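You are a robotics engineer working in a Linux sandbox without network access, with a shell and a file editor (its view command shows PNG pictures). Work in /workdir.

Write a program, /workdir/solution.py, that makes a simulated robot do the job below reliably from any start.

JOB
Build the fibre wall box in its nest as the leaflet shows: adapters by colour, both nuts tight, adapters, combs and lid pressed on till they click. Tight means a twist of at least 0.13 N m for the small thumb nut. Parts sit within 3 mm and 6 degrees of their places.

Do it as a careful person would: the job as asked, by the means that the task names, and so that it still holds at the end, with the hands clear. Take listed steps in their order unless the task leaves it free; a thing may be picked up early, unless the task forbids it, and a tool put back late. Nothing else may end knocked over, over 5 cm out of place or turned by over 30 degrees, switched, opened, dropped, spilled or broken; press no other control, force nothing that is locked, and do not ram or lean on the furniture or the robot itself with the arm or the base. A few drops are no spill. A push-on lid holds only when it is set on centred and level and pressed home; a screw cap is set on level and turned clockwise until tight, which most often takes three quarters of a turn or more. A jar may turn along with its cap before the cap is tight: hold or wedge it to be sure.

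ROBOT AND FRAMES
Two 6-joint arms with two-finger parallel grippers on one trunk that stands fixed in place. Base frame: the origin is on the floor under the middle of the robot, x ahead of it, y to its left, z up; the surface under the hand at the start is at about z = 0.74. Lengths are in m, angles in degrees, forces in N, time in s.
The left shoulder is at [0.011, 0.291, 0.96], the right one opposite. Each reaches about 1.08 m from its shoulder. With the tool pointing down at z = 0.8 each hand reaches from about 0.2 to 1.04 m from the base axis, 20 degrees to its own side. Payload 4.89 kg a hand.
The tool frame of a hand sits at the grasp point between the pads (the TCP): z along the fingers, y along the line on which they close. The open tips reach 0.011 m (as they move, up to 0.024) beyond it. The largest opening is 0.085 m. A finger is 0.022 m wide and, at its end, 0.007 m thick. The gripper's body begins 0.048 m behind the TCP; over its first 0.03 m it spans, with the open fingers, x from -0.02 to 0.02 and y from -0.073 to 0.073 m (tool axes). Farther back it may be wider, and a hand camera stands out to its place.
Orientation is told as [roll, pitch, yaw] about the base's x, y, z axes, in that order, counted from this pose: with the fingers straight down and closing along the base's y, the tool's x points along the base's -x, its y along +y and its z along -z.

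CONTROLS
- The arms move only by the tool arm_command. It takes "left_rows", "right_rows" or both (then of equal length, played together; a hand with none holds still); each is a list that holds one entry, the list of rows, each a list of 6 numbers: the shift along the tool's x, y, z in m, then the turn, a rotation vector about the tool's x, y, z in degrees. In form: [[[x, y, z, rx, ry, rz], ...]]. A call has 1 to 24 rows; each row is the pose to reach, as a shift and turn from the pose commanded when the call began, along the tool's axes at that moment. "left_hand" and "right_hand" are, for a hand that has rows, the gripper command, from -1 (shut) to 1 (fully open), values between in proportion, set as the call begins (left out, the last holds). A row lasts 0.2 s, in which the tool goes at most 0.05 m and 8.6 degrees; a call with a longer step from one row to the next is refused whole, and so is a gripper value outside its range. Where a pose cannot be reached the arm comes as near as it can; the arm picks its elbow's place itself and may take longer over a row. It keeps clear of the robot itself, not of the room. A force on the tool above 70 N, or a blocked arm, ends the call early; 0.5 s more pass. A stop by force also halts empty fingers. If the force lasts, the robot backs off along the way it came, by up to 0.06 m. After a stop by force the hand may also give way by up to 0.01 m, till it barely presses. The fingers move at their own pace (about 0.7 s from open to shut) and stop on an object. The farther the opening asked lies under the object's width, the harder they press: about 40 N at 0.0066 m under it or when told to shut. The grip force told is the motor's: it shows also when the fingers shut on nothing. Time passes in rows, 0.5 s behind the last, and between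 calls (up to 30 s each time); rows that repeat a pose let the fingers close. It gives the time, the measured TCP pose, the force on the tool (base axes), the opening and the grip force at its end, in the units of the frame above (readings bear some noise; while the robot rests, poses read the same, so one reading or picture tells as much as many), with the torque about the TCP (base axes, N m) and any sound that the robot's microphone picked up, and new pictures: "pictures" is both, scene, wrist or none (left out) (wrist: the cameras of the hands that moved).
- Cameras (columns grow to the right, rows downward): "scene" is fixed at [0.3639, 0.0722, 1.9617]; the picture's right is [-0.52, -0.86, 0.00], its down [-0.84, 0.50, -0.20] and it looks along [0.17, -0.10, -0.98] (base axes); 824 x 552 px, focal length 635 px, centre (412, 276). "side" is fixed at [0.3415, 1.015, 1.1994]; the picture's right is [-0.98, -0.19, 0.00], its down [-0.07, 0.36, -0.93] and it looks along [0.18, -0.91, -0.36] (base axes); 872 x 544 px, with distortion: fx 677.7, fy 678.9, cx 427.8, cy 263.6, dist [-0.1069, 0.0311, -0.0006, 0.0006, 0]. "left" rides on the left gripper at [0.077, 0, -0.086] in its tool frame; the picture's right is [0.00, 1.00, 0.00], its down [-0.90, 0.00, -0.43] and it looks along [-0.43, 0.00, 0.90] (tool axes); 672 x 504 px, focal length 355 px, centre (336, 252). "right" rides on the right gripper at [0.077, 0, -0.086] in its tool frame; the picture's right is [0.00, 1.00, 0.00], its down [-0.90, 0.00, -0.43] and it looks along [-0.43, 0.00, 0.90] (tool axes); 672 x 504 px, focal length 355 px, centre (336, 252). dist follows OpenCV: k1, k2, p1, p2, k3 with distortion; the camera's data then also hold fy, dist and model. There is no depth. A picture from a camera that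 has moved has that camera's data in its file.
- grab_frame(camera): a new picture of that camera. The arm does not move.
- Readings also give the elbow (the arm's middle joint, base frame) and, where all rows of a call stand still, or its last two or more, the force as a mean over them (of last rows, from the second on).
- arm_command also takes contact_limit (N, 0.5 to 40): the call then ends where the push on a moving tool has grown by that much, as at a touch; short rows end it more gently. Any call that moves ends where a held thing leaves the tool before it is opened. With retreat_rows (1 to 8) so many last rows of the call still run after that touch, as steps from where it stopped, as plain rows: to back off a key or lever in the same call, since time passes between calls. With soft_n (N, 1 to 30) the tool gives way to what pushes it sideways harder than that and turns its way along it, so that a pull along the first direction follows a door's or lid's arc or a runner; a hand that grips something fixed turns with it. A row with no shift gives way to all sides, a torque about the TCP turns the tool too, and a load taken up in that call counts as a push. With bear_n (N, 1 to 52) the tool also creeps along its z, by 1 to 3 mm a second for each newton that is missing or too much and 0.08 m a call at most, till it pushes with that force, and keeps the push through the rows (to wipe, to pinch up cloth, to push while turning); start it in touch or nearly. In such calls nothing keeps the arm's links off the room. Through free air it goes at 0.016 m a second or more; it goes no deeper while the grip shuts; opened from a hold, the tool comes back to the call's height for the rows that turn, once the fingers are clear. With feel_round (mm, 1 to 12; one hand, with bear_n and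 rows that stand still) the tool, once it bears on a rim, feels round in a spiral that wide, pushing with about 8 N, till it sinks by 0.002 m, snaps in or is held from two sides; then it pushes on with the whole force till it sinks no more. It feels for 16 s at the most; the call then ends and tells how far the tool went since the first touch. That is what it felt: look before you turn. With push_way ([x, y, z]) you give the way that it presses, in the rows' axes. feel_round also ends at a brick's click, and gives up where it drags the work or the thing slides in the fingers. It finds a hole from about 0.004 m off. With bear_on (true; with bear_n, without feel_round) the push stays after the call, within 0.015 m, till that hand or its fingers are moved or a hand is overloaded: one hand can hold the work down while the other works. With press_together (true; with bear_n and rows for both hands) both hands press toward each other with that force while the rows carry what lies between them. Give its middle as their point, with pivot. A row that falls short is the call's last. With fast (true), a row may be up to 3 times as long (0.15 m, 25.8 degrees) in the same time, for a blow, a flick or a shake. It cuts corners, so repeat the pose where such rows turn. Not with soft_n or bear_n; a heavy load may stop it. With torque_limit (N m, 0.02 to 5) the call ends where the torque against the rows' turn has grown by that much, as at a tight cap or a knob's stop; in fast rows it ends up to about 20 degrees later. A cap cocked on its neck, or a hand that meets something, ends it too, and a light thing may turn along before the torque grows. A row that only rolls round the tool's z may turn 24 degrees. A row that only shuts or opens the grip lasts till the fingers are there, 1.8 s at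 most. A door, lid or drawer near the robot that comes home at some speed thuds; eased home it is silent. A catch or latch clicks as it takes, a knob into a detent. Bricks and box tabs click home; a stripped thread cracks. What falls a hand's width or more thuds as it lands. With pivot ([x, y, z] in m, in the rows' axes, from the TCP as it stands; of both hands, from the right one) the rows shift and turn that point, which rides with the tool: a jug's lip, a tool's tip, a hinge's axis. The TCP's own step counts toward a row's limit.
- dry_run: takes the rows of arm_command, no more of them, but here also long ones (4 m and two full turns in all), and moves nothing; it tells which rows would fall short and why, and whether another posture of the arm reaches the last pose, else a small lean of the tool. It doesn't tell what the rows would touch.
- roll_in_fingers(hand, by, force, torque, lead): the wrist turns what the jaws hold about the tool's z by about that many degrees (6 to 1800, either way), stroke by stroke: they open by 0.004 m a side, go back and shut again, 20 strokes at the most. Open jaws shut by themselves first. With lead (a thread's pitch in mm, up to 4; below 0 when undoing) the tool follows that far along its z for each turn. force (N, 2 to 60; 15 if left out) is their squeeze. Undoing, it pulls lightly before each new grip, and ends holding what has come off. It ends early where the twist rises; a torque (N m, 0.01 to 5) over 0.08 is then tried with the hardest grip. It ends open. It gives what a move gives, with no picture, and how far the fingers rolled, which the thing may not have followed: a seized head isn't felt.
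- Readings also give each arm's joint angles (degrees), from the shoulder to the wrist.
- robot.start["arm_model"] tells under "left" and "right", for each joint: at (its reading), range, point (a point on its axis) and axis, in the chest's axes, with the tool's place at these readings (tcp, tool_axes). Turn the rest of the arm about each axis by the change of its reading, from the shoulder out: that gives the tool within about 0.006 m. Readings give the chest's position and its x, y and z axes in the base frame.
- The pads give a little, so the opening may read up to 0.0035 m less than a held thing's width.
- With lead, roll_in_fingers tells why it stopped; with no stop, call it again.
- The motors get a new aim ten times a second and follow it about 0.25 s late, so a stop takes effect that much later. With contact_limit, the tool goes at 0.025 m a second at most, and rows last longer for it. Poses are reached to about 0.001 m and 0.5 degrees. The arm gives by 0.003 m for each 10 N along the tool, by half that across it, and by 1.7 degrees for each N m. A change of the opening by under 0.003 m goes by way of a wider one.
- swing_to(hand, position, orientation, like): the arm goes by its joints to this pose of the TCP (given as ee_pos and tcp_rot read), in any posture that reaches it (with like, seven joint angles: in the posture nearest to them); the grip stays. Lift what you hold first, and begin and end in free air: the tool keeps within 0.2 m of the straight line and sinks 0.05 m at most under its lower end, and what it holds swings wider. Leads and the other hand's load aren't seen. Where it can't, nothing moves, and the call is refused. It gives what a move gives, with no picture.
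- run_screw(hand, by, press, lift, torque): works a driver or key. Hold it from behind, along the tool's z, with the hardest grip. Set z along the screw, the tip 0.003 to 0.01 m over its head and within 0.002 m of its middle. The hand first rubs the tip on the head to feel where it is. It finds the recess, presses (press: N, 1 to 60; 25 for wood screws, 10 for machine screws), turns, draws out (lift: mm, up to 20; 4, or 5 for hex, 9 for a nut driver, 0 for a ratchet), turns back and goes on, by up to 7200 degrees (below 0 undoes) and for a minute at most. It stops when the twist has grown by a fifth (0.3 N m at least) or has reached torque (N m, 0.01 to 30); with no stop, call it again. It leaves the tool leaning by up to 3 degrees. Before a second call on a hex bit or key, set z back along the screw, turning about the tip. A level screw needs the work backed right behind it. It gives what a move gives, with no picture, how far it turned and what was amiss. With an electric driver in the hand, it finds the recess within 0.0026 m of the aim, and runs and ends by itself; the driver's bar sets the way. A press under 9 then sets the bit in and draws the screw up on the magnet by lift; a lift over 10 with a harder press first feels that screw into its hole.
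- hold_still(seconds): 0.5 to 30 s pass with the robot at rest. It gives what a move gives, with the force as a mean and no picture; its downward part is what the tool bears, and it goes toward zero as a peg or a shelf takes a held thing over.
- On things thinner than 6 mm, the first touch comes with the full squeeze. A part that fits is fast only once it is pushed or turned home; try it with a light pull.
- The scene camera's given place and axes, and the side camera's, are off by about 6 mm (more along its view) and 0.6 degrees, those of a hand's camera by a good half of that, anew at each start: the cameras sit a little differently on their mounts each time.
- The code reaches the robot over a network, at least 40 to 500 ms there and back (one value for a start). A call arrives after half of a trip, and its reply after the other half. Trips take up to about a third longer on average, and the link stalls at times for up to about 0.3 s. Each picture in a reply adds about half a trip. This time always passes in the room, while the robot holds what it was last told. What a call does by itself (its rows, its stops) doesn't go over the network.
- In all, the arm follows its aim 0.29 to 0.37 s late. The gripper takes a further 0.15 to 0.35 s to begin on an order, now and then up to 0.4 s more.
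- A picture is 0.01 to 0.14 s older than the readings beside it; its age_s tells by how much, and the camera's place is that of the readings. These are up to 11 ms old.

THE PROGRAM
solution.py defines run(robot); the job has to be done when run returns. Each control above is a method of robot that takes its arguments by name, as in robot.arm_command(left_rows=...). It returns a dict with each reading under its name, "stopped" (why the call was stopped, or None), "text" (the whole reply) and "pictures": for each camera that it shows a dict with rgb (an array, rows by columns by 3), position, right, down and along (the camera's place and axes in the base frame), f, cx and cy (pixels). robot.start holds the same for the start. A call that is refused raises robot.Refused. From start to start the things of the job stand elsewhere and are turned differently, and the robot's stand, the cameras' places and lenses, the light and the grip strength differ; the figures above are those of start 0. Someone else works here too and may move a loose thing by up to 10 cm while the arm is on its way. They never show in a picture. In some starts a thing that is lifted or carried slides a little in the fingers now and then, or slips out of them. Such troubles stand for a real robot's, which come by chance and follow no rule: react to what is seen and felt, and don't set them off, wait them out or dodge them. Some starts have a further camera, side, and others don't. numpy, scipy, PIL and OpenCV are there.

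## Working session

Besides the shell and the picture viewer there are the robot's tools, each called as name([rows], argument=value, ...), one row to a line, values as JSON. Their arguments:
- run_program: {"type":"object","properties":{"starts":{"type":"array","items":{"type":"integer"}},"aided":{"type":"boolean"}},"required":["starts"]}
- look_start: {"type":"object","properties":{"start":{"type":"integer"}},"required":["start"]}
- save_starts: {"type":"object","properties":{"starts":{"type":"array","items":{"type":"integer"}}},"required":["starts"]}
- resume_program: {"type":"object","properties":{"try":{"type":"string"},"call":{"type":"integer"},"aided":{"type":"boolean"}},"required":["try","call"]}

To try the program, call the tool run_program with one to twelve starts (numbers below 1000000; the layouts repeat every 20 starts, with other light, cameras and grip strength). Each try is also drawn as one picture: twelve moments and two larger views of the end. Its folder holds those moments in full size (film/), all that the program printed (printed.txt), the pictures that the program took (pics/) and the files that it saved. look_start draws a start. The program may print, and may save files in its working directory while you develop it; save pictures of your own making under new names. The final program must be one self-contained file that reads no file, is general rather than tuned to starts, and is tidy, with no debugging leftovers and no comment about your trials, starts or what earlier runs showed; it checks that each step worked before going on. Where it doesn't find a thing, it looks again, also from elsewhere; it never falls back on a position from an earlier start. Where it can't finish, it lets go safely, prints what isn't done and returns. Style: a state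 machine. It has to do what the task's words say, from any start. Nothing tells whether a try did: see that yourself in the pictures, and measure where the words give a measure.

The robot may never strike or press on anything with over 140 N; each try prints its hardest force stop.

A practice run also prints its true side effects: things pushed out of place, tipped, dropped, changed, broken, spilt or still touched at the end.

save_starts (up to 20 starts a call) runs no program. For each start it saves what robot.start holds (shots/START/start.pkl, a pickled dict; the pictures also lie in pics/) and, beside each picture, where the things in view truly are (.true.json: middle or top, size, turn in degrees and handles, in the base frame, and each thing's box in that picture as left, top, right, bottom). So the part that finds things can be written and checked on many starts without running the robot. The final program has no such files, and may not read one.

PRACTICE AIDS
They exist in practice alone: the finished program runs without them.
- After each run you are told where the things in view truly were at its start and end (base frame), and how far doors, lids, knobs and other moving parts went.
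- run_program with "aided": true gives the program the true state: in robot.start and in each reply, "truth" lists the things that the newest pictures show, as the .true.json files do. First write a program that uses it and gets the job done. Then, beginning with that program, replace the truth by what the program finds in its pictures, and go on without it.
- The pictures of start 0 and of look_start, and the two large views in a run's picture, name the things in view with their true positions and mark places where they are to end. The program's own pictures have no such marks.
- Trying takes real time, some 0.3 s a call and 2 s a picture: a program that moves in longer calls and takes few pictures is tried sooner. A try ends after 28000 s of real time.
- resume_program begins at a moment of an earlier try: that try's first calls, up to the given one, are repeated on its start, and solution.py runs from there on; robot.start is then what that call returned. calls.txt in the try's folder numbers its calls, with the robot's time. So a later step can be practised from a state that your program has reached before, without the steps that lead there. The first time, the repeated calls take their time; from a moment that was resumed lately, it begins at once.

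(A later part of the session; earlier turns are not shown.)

run_program(starts=[0,21,23,24], aided=true)

```text
start 0: the program ran to its end; ended at 888 s after 476 calls; force stops 0; side effects: none; picture: runs/009_start0/film.png
truly, at the start (base frame, m): cable grommet middle [0.388, -0.058, 0.747], turned 78.0 degrees; cable grommet middle [0.535, -0.247, 0.747], turned -106.0 degrees; fibre spool middle [0.472, -0.027, 0.747], turned 103.0 degrees; fibre spool middle [0.534, -0.411, 0.747], turned 31.0 degrees; splitter module middle [0.725, -0.373, 0.746], turned 86.0 degrees; cable clamp bar middle [0.451, 0.081, 0.744], turned 140.0 degrees; white splice cassette middle [0.878, -0.335, 0.744], turned -95.0 degrees; cassette cover middle [0.796, -0.051, 0.744], turned -104.0 degrees; blue adapter middle [0.68, -0.187, 0.745], turned -114.0 degrees; blue adapter middle [0.538, -0.173, 0.745], turned 112.0 degrees; green adapter middle [0.531, -0.324, 0.745], turned 179.0 degrees; green adapter middle [0.618, -0.121, 0.745], turned -59.0 degrees; small thumb nut middle [0.644, 0.393, 0.746], turned -126.0 degrees; small thumb nut middle [0.418, 0.411, 0.746], turned 50.0 degrees; splice comb middle [0.443, -0.185, 0.745], turned -41.0 degrees; splice comb middle [0.602, -0.362, 0.745], turned -165.0 degrees
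truly, at the end (base frame, m): cable grommet middle [0.563, 0.086, 0.757], turned 90.0 degrees; cable grommet middle [0.563, 0.12, 0.757], turned -90.0 degrees; fibre spool middle [0.682, 0.117, 0.757], turned 104.0 degrees; fibre spool middle [0.682, -0.028, 0.757], turned 121.0 degrees; splitter module middle [0.683, 0.045, 0.756], turned -90.0 degrees; cable clamp bar middle [0.596, 0.103, 0.76], turned 90.0 degrees; white splice cassette middle [0.683, 0.045, 0.769], turned -90.0 degrees; cassette cover middle [0.682, 0.044, 0.778], turned -90.0 degrees; blue adapter middle [0.597, 0.033, 0.761], turned -90.0 degrees; blue adapter middle [0.597, 0.009, 0.761], turned 90.0 degrees; green adapter middle [0.597, -0.015, 0.761], turned -90.0 degrees; green adapter middle [0.597, -0.039, 0.761], turned -90.0 degrees; small thumb nut middle [0.597, 0.075, 0.77], turned -150.0 degrees; small thumb nut middle [0.597, 0.133, 0.77], turned 25.0 degrees; splice comb middle [0.683, 0.073, 0.774], turned -89.0 degrees; splice comb middle [0.683, 0.017, 0.774], turned -90.0 degrees
0, 0.0, 0.0, 0.0, 27.8, 41.8, 1.0]
GRASP lid
   #455 t851 l n3 p[767.2 359.9 845.8] d[-0.4 -0.1  0.3] a0.3 F[ 0.7 -0.2 -0.4] T0.00 w42.2 41.8  
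   #456 t852 l n3 p[768.3 360.  820.5] d[ 0.7  0.  -0. ] a0.3 F[0.4 0.6 0.2] T-0.03 w42.2   
   #457 t854 l n1 p[768.3 360.  820.6] d[0.7 0.  0.1] a0.4 F[0.1 1.4 0.3] T-0.01 w42.2   
   #458 t854 l n1 p[766.8 359.7 820.8] d[-0.8 -0.3  0.3] a0.4 F[0.3 0.2 0.2] T-0.02 w42.2   
   #459 t857 l n9 p[765.9 359.7 796. ] d[-1.7 -0.3  0.5] a0.4 F[ 0.  -0.  -0.2] T0.00 w42.2   
   #460 t859 l n1 p[765.9 359.7 796.1] d[-1.7 -0.3  0.6] a0.3 F[-0.1 -0.1  0.4] T-0.02 w28.1 0  
   #461 t860 l n1 p[765.9 359.7 796.1] d[-1.7 -0.3  0.6] a0.4 F[-0.1  0.3  0.4] T0.00 w28.1   
     fit grasp d[-0.3 -0.1  0. ] a0.0 s0.67
     fit slide_seen d[0. 0. 0.] a0.1 s0.68
  held [-1.7 -0.1 56.2] 0.3 0.1
CARRY lid
   #462 t864 l n13 p[643.   44.7 858.9] d[-2.6  0.   1.5] a0.1 F[ 0.4 -0.1 -1.5] T0.02 w28.1   
   #463 t865 l n1 p[643.   44.8 859.4] d[-2.6  0.1  2. ] a0.1 F[ 0.1  0.  -1.5] T-0.01 w28.1   
     fit slide_seen d[0.4 0.  0.2] a0.3 s0.74
INSERT lid
   #464 t866 l n2 p[645.9  45.2 850.1] d[ 0.3  0.5 30.7] a0.1 F[ 0.3 -0.1 -0.8] T0.00 w28.1   
   #465 t867 l n1 p[645.9  45.  849.8] d[ 0.3  0.3 30.4] a0.1 F[-0.4  0.  -1.4] T0.02 w28.1   
   #466 t868 l n1 p[645.5  43.7 850.8] d[-0.1 -1.  31.4] a0.4 F[-0.4 -1.  -1.5] T-0.03 w28.1   
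   #467 t872 l n19 p[645.6  44.6 821.3] d[ 0.  -0.1  1.9] a0.3 F[-0.7  1.2  5.5] T0.03 w28.1   
PRESS lid
   #468 t874 l n4 p[645.7  44.5 821.2] d[ 0.1 -0.2  1.8] a0.3 F[-3.1  2.  12.1] T0.09 w28.1   
   #469 t876 l n4 p[645.9  44.4 821.1] d[ 0.3 -0.3  1.7] a0.3 F[-4.8  2.7 18.5] T0.14 w28.1   
   #470 t877 l n4 p[645.5  44.8 820.1] d[-0.1  0.1  0.7] a0.3 F[-7.2  4.8 24. ] T0.12 w28.1  snap 
RELEASE lid
   #471 t879 l n3 p[645.1  44.7 820.1] d[-0.5  0.   0.7] a0.2 F[-0.4  2.4 -1.7] T0.20 w28.1   
   #472 t880 l n1 p[645.1  44.3 820.5] d[-0.5 -0.4  1.1] a0.1 F[ 0.2  1.  -0.7] T-0.01 w38.0 37.1  
   #473 t881 l n3 p[644.8  44.4 865.9] d[-0.8 -0.3 46.5] a0.1 F[-0.6 -0.3  0. ] T0.00 w38.0   
CHECK lid
   #474 t883 l n5 p[645.3  43.9 929.3] d[-0.3 -0.8 -0.1] a0.1 F[ 0.1 -0.2 -0.6] T-0.02 w85.2 85.2  
   #475 t884 l n1 p[645.4  43.9 929.2] d[-0.2 -0.8 -0.2] a0.1 F[-0.1 -0.   0.1] T0.01 w85.2   
     fit check d[-0.1 -0.4  0. ] a0.0 s0.93
check lid [-0.1 -0.4  0. ] 0.0 0.93 True
LEAVE 
   #476 t888 l n14 p[ 442.   431.  1020.4] d[2.  1.  0.4] a0.4 F[ 0.4  0.6 -0.5] T0.02 w85.2 85.2  
The box is built.
cpu 42.647909416

start 21: the program ran to its end; ended at 768 s after 426 calls; force stops 0; side effects: none; picture: runs/009_start21/film.png
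truly, at the start (base frame, m): cable grommet middle [0.418, -0.209, 0.747], turned 82.0 degrees; cable grommet middle [0.527, -0.151, 0.747], turned -166.0 degrees; fibre spool middle [0.55, -0.061, 0.747], turned 38.0 degrees; fibre spool middle [0.758, -0.463, 0.747], turned 122.0 degrees; splitter module middle [0.764, -0.2, 0.746], turned -163.0 degrees; cable clamp bar middle [0.61, 0.348, 0.744], turned -117.0 degrees; white splice cassette middle [0.873, -0.16, 0.744], turned 89.0 degrees; cassette cover middle [0.844, 0.028, 0.744], turned -89.0 degrees; blue adapter middle [0.678, -0.187, 0.745], turned -106.0 degrees; blue adapter middle [0.631, -0.315, 0.745], turned -145.0 degrees; green adapter middle [0.798, -0.286, 0.745], turned -154.0 degrees; green adapter middle [0.619, -0.264, 0.745], turned -102.0 degrees; small thumb nut middle [0.584, 0.206, 0.746], turned -93.0 degrees; small thumb nut middle [0.467, 0.274, 0.746], turned -1.0 degrees; splice comb middle [0.608, -0.203, 0.745], turned 177.0 degrees; splice comb middle [0.666, -0.381, 0.745], turned 50.0 degrees
truly, at the end (base frame, m): cable grommet middle [0.501, 0.074, 0.764], turned -84.0 degrees; cable grommet middle [0.504, 0.041, 0.764], turned 96.0 degrees; fibre spool middle [0.543, -0.063, 0.747], turned 40.0 degrees; fibre spool middle [0.758, -0.463, 0.747], turned 122.0 degrees; splitter module middle [0.764, -0.2, 0.746], turned -163.0 degrees; cable clamp bar middle [0.535, 0.061, 0.768], turned 95.0 degrees; white splice cassette middle [0.873, -0.16, 0.744], turned 89.0 degrees; cassette cover middle [0.844, 0.028, 0.744], turned -89.0 degrees; blue adapter middle [0.542, -0.01, 0.769], turned -85.0 degrees; blue adapter middle [0.545, -0.034, 0.769], turned -84.0 degrees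; green adapter middle [0.549, -0.081, 0.769], turned -84.0 degrees; green adapter middle [0.547, -0.057, 0.769], turned -84.0 degrees; small thumb nut middle [0.538, 0.032, 0.778], turned -23.0 degrees; small thumb nut middle [0.613, 0.068, 0.766], turned 27.0 degrees; splice comb middle [0.608, -0.203, 0.745], turned 177.0 degrees; splice comb middle [0.666, -0.381, 0.745], turned 50.0 degrees
1 -0.1] T-0.01 w14.0 14.5  
   #408 t732 l n12 p[646.7  27.1 788.3] d[-0.1  2.  -1. ] a158.0 F[-0.2  0.8 -0.1] T-0.04 w14.0   
   #409 t733 l n1 p[646.6  26.8 788.6] d[-0.2  1.7 -0.7] a157.9 F[ 0.  -0.3 -0.1] T0.00 w23.2 23  
   #410 t736 l n12 p[647.1  26.6 788.2] d[ 0.3  1.5 -1.1] a112.1 F[0.5 0.7 1.1] T0.02 w23.2   
   #411 t738 l n1 p[647.1  26.7 788.2] d[ 0.3  1.6 -1.1] a112.0 F[ 0.1 -0.   0.2] T0.01 w13.8 14.5  
   #412 t741 l n12 p[646.5  26.  788.7] d[-0.3  0.9 -0.6] a157.9 F[ 0.7 -0.7 -0.2] T0.01 w13.8   
   #413 t742 l n1 p[646.1  26.2 788.5] d[-0.7  1.1 -0.8] a157.8 F[ 0.1  0.  -0.1] T0.01 w23.1 23  
   #414 t745 l n12 p[647.5  26.4 788.3] d[ 0.7  1.3 -1. ] a112.3 F[-0.6  0.4  0.4] T0.02 w23.1   
   #415 t746 l n1 p[647.1  26.5 788. ] d[ 0.3  1.4 -1.3] a112.1 F[ 0.  -0.1 -0.2] T0.01 w13.9 14.5  
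   #416 t749 l n12 p[646.4  27.2 788.5] d[-0.4  2.1 -0.8] a158.1 F[-1.1  0.   1.1] T0.00 w13.9   
Setback in SCREW: thumb nut 1 does not come tight
RECOVER thumb nut 1
SET_ASIDE thumb nut 1
   #417 t752 l n7 p[556.5  37.  793.7] d[0.4 2.2 3.4] a0.4 F[ 1.5 -0.5  7.7] T0.00 w13.9   
   #418 t753 l n13 p[555.8  36.4 795.1] d[-0.3  1.6 35.8] a0.4 F[ 0.6 -0.1  3.3] T-0.04 w13.9   stopped in row 2 (left hand): the force on the tool changed by as much as was asked; the commanded pose now lies on the row's line, as far along as the tool got
   #419 t754 l n1 p[555.8  36.4 795.2] d[0.  0.  0.1] a0.1 F[0.7 0.1 3.4] T-0.01 w13.9   
   #420 t755 l n1 p[555.4  36.1 794.2] d[-0.4 -0.3 -0.9] a0.1 F[ 0.4 -0.7  3.1] T0.01 w22.9 22.9  
   #421 t757 l n3 p[555.4  36.2 838.5] d[-0.4 -0.2 -1.6] a0.1 F[ 0.4  0.  -0.3] T-0.01 w22.8   
APPROACH thumb nut 1
   #422 t761 l n17 p[556.4  34.5 815.2] d[-0.1 -0.4 -2.3] a0.1 F[-0.6  0.9 -0.2] T0.03 w84.8 85.2  
   #423 t762 l n1 p[556.4  34.5 815.1] d[-0.1 -0.4 -2.4] a0.2 F[ 0.   0.3 -0.1] T0.01 w84.8   
     fit <genexpr> d[-1.5  4.5  0. ] a0.0 s0.09
Setback in APPROACH: what looked like the thumb nut does not fit its shape
RECOVER thumb nut 1
   #424 t763 l n1 p[556.4  34.5 815.1] d[0. 0. 0.] a0.0 F[-0.1 -0.1  0.3] T0.01 w84.8 93.8  
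   #425 t764 l n2 p[557.1  33.4 844.6] d[ 0.7 -1.1 -0.5] a0.1 F[ 0.  -0.6  0.2] T-0.03 w84.8   
APPROACH thumb nut 1
Can't go on: no thumb nut is to be found
LEAVE thumb nut 1
   #426 t768 l n13 p[ 439.1  430.5 1023. ] d[-0.9  0.5  3. ] a0.5 F[ 0.  -0.2  0.3] T0.00 w84.8 85.2  
Not done: thumb nut 1, thumb nut 2, splitter, spool 1, spool 2, cassette, comb 1, comb 2, cassette cover, lid
cpu 59.896682754

start 23: the program ran to its end; ended at 1090 s after 534 calls; force stops 0; side effects: none; picture: runs/009_start23/film.png
truly, at the start (base frame, m): cable grommet middle [0.538, 0.129, 0.747], turned -50.0 degrees; cable grommet middle [0.797, -0.456, 0.747], turned 33.0 degrees; fibre spool middle [0.876, -0.375, 0.747], turned 122.0 degrees; fibre spool middle [0.599, 0.133, 0.747], turned -24.0 degrees; splitter module middle [0.549, -0.41, 0.746], turned 77.0 degrees; cable clamp bar middle [0.692, 0.258, 0.744], turned -109.0 degrees; white splice cassette middle [0.939, -0.28, 0.744], turned -174.0 degrees; cassette cover middle [0.904, 0.006, 0.744], turned 108.0 degrees; blue adapter middle [0.786, -0.202, 0.745], turned -157.0 degrees; blue adapter middle [0.723, -0.248, 0.745], turned -107.0 degrees; green adapter middle [0.627, -0.316, 0.745], turned -118.0 degrees; green adapter middle [0.612, -0.122, 0.745], turned 65.0 degrees; small thumb nut middle [0.517, 0.224, 0.746], turned 177.0 degrees; small thumb nut middle [0.468, 0.283, 0.746], turned 103.0 degrees; splice comb middle [0.47, -0.118, 0.745], turned 142.0 degrees; splice comb middle [0.651, -0.367, 0.745], turned 123.0 degrees
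truly, at the end (base frame, m): cable grommet middle [0.664, 0.087, 0.757], turned -90.0 degrees; cable grommet middle [0.664, 0.121, 0.757], turned 90.0 degrees; fibre spool middle [0.783, -0.027, 0.757], turned -148.0 degrees; fibre spool middle [0.783, 0.117, 0.757], turned -23.0 degrees; splitter module middle [0.783, 0.045, 0.756], turned 90.0 degrees; cable clamp bar middle [0.698, 0.105, 0.76], turned 90.0 degrees; white splice cassette middle [0.783, 0.045, 0.769], turned -90.0 degrees; cassette cover middle [0.783, 0.044, 0.778], turned -90.0 degrees; blue adapter middle [0.697, 0.033, 0.761], turned -90.0 degrees; blue adapter middle [0.697, 0.009, 0.761], turned -90.0 degrees; green adapter middle [0.697, -0.039, 0.761], turned -90.0 degrees; green adapter middle [0.697, -0.015, 0.761], turned 90.0 degrees; small thumb nut middle [0.697, 0.075, 0.77], turned -112.0 degrees; small thumb nut middle [0.697, 0.133, 0.77], turned 84.0 degrees; splice comb middle [0.783, 0.073, 0.774], turned 90.0 degrees; splice comb middle [0.783, 0.017, 0.774], turned 90.0 degrees
P lid
   #513 t1048 l n3 p[837.4 310.  848.6] d[-0.1  0.5  2.4] a0.4 F[ 0.3 -0.6 -0.5] T0.00 w42.3 41.8  
   #514 t1050 l n3 p[838.1 310.  823. ] d[0.6 0.5 1.8] a0.4 F[-0.4 -0.8 -0.2] T0.06 w42.3   
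   #515 t1051 l n1 p[837.2 308.9 821.2] d[-0.3 -0.6  0. ] a0.5 F[-0.4 -1.1 -0.2] T0.03 w42.3   
   #516 t1052 l n1 p[837.2 310.  821.3] d[-0.3  0.5  0.1] a0.4 F[-0.5  0.8  0. ] T-0.02 w42.3   
   #517 t1055 l n9 p[838.6 309.5 797.5] d[ 1.1 -0.   1.3] a0.4 F[ 0.2 -0.  -0.1] T0.02 w42.3   
   #518 t1057 l n1 p[838.6 309.4 797.3] d[ 1.1 -0.1  1.1] a0.4 F[-0.1 -0.2  0.5] T-0.01 w27.8 0  
   #519 t1058 l n1 p[838.6 309.5 797.3] d[ 1.1 -0.   1.1] a0.4 F[-0.4 -0.3  0.5] T0.00 w27.8   
     fit grasp d[0.  1.3 0. ] a0.0 s0.65
     fit slide_seen d[ 0.2 -0.   0.1] a0.4 s0.77
  held [ 0.9  1.3 56.8] 0.4 -0.1
CARRY lid
   #520 t1062 l n12 p[748.   47.2 858.6] d[-0.2  1.9  0. ] a0.3 F[-0.4 -0.2 -2.2] T0.00 w27.8   
   #521 t1063 l n1 p[748.1  47.5 858.7] d[-0.1  2.2  0.1] a0.3 F[ 0.1 -0.3 -1.6] T0.00 w27.8   
     fit slide_seen d[ 0.1 -0.   0. ] a0.4 s0.66
INSERT lid
   #522 t1065 l n2 p[748.   44.6 852.1] d[-0.2 -0.7 31.5] a0.3 F[ 0.8  0.  -1.7] T0.00 w27.8   
   #523 t1066 l n1 p[748.3  45.5 851.6] d[ 0.1  0.2 31. ] a0.4 F[ 0.4  0.  -1.2] T0.01 w27.8   
   #524 t1067 l n1 p[748.8  44.3 852.3] d[ 0.6 -1.  31.7] a0.3 F[ 0.   0.2 -2.5] T0.01 w27.8   
   #525 t1072 l n19 p[748.4  44.6 822.2] d[ 0.2 -0.7  1.6] a0.1 F[-2.3  1.1  6.8] T0.02 w27.8   
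PRESS lid
   #526 t1074 l n4 p[748.5  44.7 822.2] d[ 0.3 -0.6  1.6] a0.1 F[-3.5  1.9 11. ] T0.05 w27.8   
   #527 t1075 l n4 p[748.5  44.6 822.1] d[ 0.3 -0.7  1.5] a0.1 F[-2.2  2.  16.3] T0.10 w27.8   
   #528 t1077 l n4 p[748.3  45.1 821.2] d[ 0.1 -0.2  0.6] a0.1 F[-4.6  4.  20.9] T0.05 w27.8  snap 
RELEASE lid
   #529 t1079 l n3 p[748.4  45.1 821.2] d[ 0.2 -0.2  0.6] a0.1 F[-1.6  3.5 -0.4] T0.00 w27.8   
   #530 t1081 l n1 p[748.4  45.  821.3] d[ 0.2 -0.3  0.7] a0.2 F[-0.1  0.3 -0.2] T-0.01 w36.8 36.8  
   #531 t1082 l n3 p[748.1  44.8 866.2] d[-0.1 -0.5 45.6] a0.1 F[ 0.7 -0.4  0. ] T-0.04 w36.8   
CHECK lid
   #532 t1085 l n5 p[748.2  44.7 930.9] d[-0.  -0.6  0.3] a0.1 F[ 0.5 -0.7 -0.4] T-0.01 w85.4 85.2  
   #533 t1086 l n1 p[748.2  44.7 930.8] d[-0.  -0.6  0.2] a0.2 F[ 0.1 -0.1  0.2] T-0.02 w85.4   
     fit check d[ 0.1 -0.5  0. ] a0.0 s0.94
check lid [ 0.1 -0.5  0. ] 0.0 0.94 True
LEAVE 
   #534 t1090 l n15 p[ 441.6  430.6 1019.6] d[ 1.6  0.6 -0.4] a0.3 F[-0.4  1.1  0.4] T0.01 w85.4 85.2  
The box is built.
cpu 48.312794431

start 24: the program ran to its end; ended at 1180 s after 523 calls; force stops 0; side effects: none; picture: runs/009_start24/film.png
truly, at the start (base frame, m): cable grommet middle [0.631, -0.398, 0.747], turned 154.0 degrees; cable grommet middle [0.768, -0.335, 0.747], turned -23.0 degrees; fibre spool middle [0.877, -0.459, 0.747], turned -124.0 degrees; fibre spool middle [0.677, -0.164, 0.747], turned 12.0 degrees; splitter module middle [0.941, -0.296, 0.746], turned 104.0 degrees; cable clamp bar middle [0.567, 0.005, 0.744], turned -69.0 degrees; white splice cassette middle [0.848, -0.287, 0.744], turned -94.0 degrees; cassette cover middle [0.911, -0.052, 0.744], turned -87.0 degrees; blue adapter middle [0.775, -0.158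, 0.745], turned 176.0 degrees; blue adapter middle [0.703, -0.342, 0.745], turned -83.0 degrees; green adapter middle [0.735, -0.429, 0.745], turned -121.0 degrees; green adapter middle [0.78, -0.246, 0.745], turned 140.0 degrees; small thumb nut middle [0.533, 0.199, 0.746], turned 80.0 degrees; small thumb nut middle [0.568, 0.31, 0.746], turned -26.0 degrees; splice comb middle [0.648, -0.246, 0.745], turned 35.0 degrees; splice comb middle [0.654, -0.33, 0.745], turned -167.0 degrees
truly, at the end (base frame, m): cable grommet middle [0.664, 0.071, 0.757], turned -90.0 degrees; cable grommet middle [0.664, 0.037, 0.757], turned 90.0 degrees; fibre spool middle [0.783, -0.077, 0.757], turned -34.0 degrees; fibre spool middle [0.783, 0.067, 0.757], turned 12.0 degrees; splitter module middle [0.783, -0.005, 0.756], turned -90.0 degrees; cable clamp bar middle [0.697, 0.054, 0.76], turned -90.0 degrees; white splice cassette middle [0.783, -0.004, 0.769], turned -90.0 degrees; cassette cover middle [0.783, -0.004, 0.778], turned -90.0 degrees; blue adapter middle [0.697, -0.041, 0.761], turned -90.0 degrees; blue adapter middle [0.697, -0.017, 0.761], turned -90.0 degrees; green adapter middle [0.697, -0.089, 0.761], turned -89.0 degrees; green adapter middle [0.697, -0.065, 0.761], turned -90.0 degrees; small thumb nut middle [0.697, 0.025, 0.77], turned -32.0 degrees; small thumb nut middle [0.697, 0.083, 0.77], turned -42.0 degrees; splice comb middle [0.783, -0.032, 0.774], turned 89.0 degrees; splice comb middle [0.783, 0.024, 0.774], turned 89.0 degrees
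0. ] a0.1 s0.97
  plan left [785.5 273.  739.7] 24.4 0.2 True [0.0, 0.0, 0.0, 0.0, 0.0, 27.8, 41.8, 1.0]
GRASP lid
   #503 t1137 l n3 p[786.1 270.9 846.7] d[ 0.6 -2.1  1.4] a0.2 F[ 0.  -1.3 -0.3] T0.00 w42.1 41.8  
   #504 t1138 l n3 p[786.3 270.7 821.3] d[ 0.8 -2.3  1. ] a0.2 F[-0.6  0.7 -0.3] T-0.03 w42.1   
   #505 t1140 l n1 p[785.3 273.  820.4] d[-0.2  0.   0.1] a0.2 F[ 0.6 -0.4 -0.1] T0.02 w42.1   
   #506 t1142 l n9 p[785.2 273.  795. ] d[-0.3  0.  -0.3] a0.2 F[0.2 0.1 0.1] T0.02 w42.1   
   #507 t1144 l n1 p[785.6 272.9 795.6] d[ 0.1 -0.1  0.3] a0.2 F[0.  0.1 0.8] T-0.01 w28.3 0  
   #508 t1146 l n1 p[785.6 273.  795.6] d[0.1 0.  0.3] a0.2 F[-0.4  0.4  1.9] T-0.03 w28.3   
     fit grasp d[-0.3  0.4  0. ] a0.0 s0.62
     fit slide_seen d[0.2 0.1 0.2] a0.5 s0.81
  held [ 0.1  0.5 55.9] 0.1 0.1
CARRY lid
   #509 t1150 l n12 p[747.1  -6.1 856.6] d[ 0.6 -0.9 -0.3] a0.5 F[-1.2 -0.5 -1.4] T0.02 w28.3   
   #510 t1151 l n1 p[747.2  -5.9 856.8] d[ 0.7 -0.7 -0.1] a0.5 F[ 0.   0.1 -1.7] T0.00 w28.3   
     fit slide_seen d[0.1 0.  0.1] a0.5 s0.58
INSERT lid
   #511 t1153 l n2 p[746.5  -5.1 849.3] d[ 0.   0.1 30.4] a0.5 F[ 0.1  0.5 -1.7] T0.01 w28.3   
   #512 t1154 l n1 p[746.5  -5.6 850.4] d[ 0.  -0.4 31.5] a0.4 F[ 0.  -0.2 -1.6] T0.03 w28.3   
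   #513 t1155 l n1 p[746.3  -5.7 849.8] d[-0.2 -0.5 30.9] a0.2 F[ 0.1  0.2 -1. ] T0.04 w28.3   
   #514 t1160 l n19 p[746.1  -4.7 821. ] d[-0.4  0.5  2.1] a0.1 F[-1.2  0.8  5.7] T-0.01 w28.3   
PRESS lid
   #515 t1162 l n4 p[745.9  -4.7 821. ] d[-0.6  0.5  2.1] a0.1 F[ 1.1 -0.5 10.5] T-0.04 w28.3   
   #516 t1164 l n4 p[746.2  -4.9 820.9] d[-0.3  0.3  2. ] a0.2 F[-3.   1.8 16.7] T-0.05 w28.3   
   #517 t1166 l n4 p[746.3  -4.9 819.8] d[-0.2  0.3  0.9] a0.2 F[-5.9  2.9 21.2] T-0.08 w28.3  snap 
RELEASE lid
   #518 t1168 l n3 p[746.2  -4.9 819.8] d[-0.3  0.3  0.9] a0.2 F[ 0.   0.1 -3.9] T0.09 w28.3   
   #519 t1170 l n1 p[746.4  -5.  821. ] d[-0.1  0.2  2.1] a0.2 F[ 0.   0.3 -1.2] T0.01 w37.9 37.3  
   #520 t1171 l n3 p[746.2  -4.1 867.1] d[-0.3  1.1 48.2] a0.2 F[0.1 0.6 0.1] T-0.06 w37.9   
CHECK lid
   #521 t1173 l n5 p[746.3  -4.7 929.8] d[-0.2  0.5  0.9] a0.2 F[-0.1 -0.7 -0.5] T0.00 w85.3 85.2  
   #522 t1175 l n1 p[746.4  -4.8 929.6] d[-0.1  0.4  0.7] a0.2 F[0.1 0.1 0.2] T0.02 w85.3   
     fit check d[ 0.  -0.3  0. ] a0.2 s0.85
check lid [ 0.  -0.3  0. ] 0.2 0.85 True
LEAVE 
   #523 t1179 l n16 p[ 438.5  427.9 1021.7] d[-1.5 -2.1  1.7] a0.1 F[-0.6  0.1 -0.6] T-0.06 w85.3 85.2  
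The box is built.
cpu 56.250999643
```

```bash
cd /workdir; for s in 0 21 23 24; do echo == $s; grep -E "^(Setback|check|Can't|SET_ASIDE|SEARCH|  boxes)" runs/009_start$s/printed.txt; done
```

```text
== 0
  boxes [(array([647. ,  44.5, 739.9]), 0.0, array([ 3.6,  1. , -6.4,  0. ,  0.5, -0.2])), (array([646.9,  45.3, 740.2]), 0.13, array([ 1.5,  1.4,  0.5, -0.4, -0.2, -0.2]))] missing [] 17
check grommet 1 [0.2 0.2 0. ] 0.5 0.8 False
check grommet 2 [-0.3  0.1  0. ] 0.2 0.8 False
check blue adapter 1 [0.3 0.3 0. ] 0.0 1.0 True
check blue adapter 2 [0.1 0.4 0. ] 0.4 0.96 True
check green adapter 1 [0.1 0.1 0. ] 0.6 0.95 True
check green adapter 2 [-0.1  0.1  0. ] 0.2 0.96 True
check clamp bar [0.2 0.3 0. ] 0.1 0.98 False
check thumb nut 1 [ 0.4 -0.   0. ] 0.0 0.81 False
SET_ASIDE thumb nut 2
check thumb nut 2 [ 0.3 -0.2  0. ] 0.0 0.8 False
check splitter [-0.4  0.5  0. ] 0.3 0.67 False
check spool 1 [0.1 0.6 0. ] 0.0 0.8 False
SET_ASIDE spool 2
check spool 2 [-0.3  0.4  0. ] 0.0 0.77 False
check cassette [-0.1  0.   0. ] 0.1 1.0 False
check comb 1 [0.1 0.4 0. ] 0.7 0.97 True
check comb 2 [0.4 0.3 0. ] 0.0 0.97 True
check cassette cover [-0.1  0.2  0. ] 0.1 0.96 False
check lid [-0.1 -0.4  0. ] 0.0 0.93 True
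== 21
  boxes [(array([696.5,  -4.8, 739.8]), 0.1, array([-3.5, -0.8, -1.9, -0.2,  0.2, -0.4])), (array([697. ,  -4.9, 740.3]), 0.11, array([-2.6,  0.2, -3. ,  0.1,  0.1, -0.2]))] missing [] 17
check grommet 1 [-0.3  0.7  0. ] 0.2 0.83 False
Setback in APPROACH: the grommet is not where it was
SEARCH grommet 2
check grommet 2 [-0.9  0.8  0. ] 0.6 0.84 False
check blue adapter 1 [-0.6  0.3  0. ] 0.2 0.99 True
check blue adapter 2 [-0.2  0.2  0. ] 0.2 0.99 True
check green adapter 1 [0.6 0.7 0. ] 1.0 0.98 True
check green adapter 2 [-0.3  0.8  0. ] 0.1 0.97 True
check clamp bar [0.4 1.5 0. ] 0.5 0.98 False
Setback in SCREW: thumb nut 1 does not come tight
SET_ASIDE thumb nut 1
Setback in APPROACH: what looked like the thumb nut does not fit its shape
SEARCH thumb nut 1
SEARCH thumb nut 1
SEARCH thumb nut 1
SEARCH thumb nut 1
Setback in SCREW: thumb nut 1 does not come tight
SET_ASIDE thumb nut 1
Setback in APPROACH: what looked like the thumb nut does not fit its shape
Can't go on: no thumb nut is to be found
== 23
  boxes [(array([747.1,  46.3, 740.5]), 0.04, array([ 0.1,  0.5, -4.1, -0.2,  0.3,  0.1])), (array([747. ,  45.2, 740.1]), 0.12, array([-2.1,  5.5,  4.2,  0. ,  0. ,  0.2]))] missing [] 17
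Setback in APPROACH: the grommet is not where it was
check grommet 1 [0.4 0.1 0. ] 0.4 0.82 False
SET_ASIDE grommet 2
check grommet 2 [-0.   0.2  0. ] 0.4 0.84 False
check blue adapter 1 [-0.4  0.9  0. ] 0.2 1.0 True
check blue adapter 2 [ 0.3 -0.4  0. ] 0.1 1.0 True
check green adapter 1 [-0.3 -0.3  0. ] 0.2 0.99 True
check green adapter 2 [-0.2  0.5  0. ] 0.3 0.97 True
check clamp bar [1.3 0.8 0. ] 0.3 0.92 False
check thumb nut 1 [ 0.3 -0.1  0. ] 0.0 0.64 False
check thumb nut 2 [0.7 0.3 0. ] 0.0 0.7 False
SET_ASIDE splitter
check splitter [-0.7  0.3  0. ] 0.0 0.98 False
check spool 1 [ 0.5 -0.6  0. ] 0.0 0.87 False
check spool 2 [-0.1 -0.3  0. ] 0.0 0.8 False
check cassette [ 0.9 -0.1  0. ] 0.1 1.0 False
check comb 1 [-0.8  0.9  0. ] 0.1 0.94 True
check comb 2 [-0.6  0.9  0. ] 0.3 0.97 True
SET_ASIDE cassette cover
check cassette cover [-0.1 -0.8  0. ] 0.3 0.94 False
check lid [ 0.1 -0.5  0. ] 0.0 0.94 True
== 24
  boxes [(array([746.3,  -4.8, 739.7]), -0.31, array([ 3.7, -2. , -5.2,  0.2,  0.4,  0.4])), (array([747.1,  -4.7, 740.3]), -0.28, array([-1.6, -0.9, -1.7, -0.1, -0.1,  0.6]))] missing [] 17
check grommet 1 [0.8 0.4 0. ] 0.4 0.87 False
check grommet 2 [ 0.1 -0.6  0. ] 0.8 0.82 False
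check blue adapter 1 [0.5 0.7 0. ] 0.0 0.95 True
SET_ASIDE blue adapter 2
check blue adapter 2 [-0.2  0.5  0. ] 0.2 0.99 True
check green adapter 1 [0.4 0.1 0. ] 0.4 0.97 True
SEARCH green adapter 2
check green adapter 2 [0.3 0.5 0. ] 0.8 0.96 True
check clamp bar [0.3 0.8 0. ] 0.5 0.98 False
check thumb nut 1 [0.2 0.2 0. ] 0.0 0.79 False
check thumb nut 2 [-0.3  0.2  0. ] 0.0 0.83 False
check splitter [-0.8  0.4  0. ] 0.3 0.76 False
check spool 1 [0.4 0.  0. ] 0.0 0.79 False
SET_ASIDE spool 2
check spool 2 [ 0.  -0.2  0. ] 0.0 0.79 False
check cassette [-0.8 -0.6  0. ] 0.0 1.0 False
check comb 1 [-0.9 -0.2  0. ] 0.6 0.97 True
check comb 2 [-0.1  0.3  0. ] 0.5 0.96 True
SET_ASIDE cassette cover
check cassette cover [0.3 0.8 0. ] 0.1 0.99 False
check lid [ 0.  -0.3  0. ] 0.2 0.85 True
```

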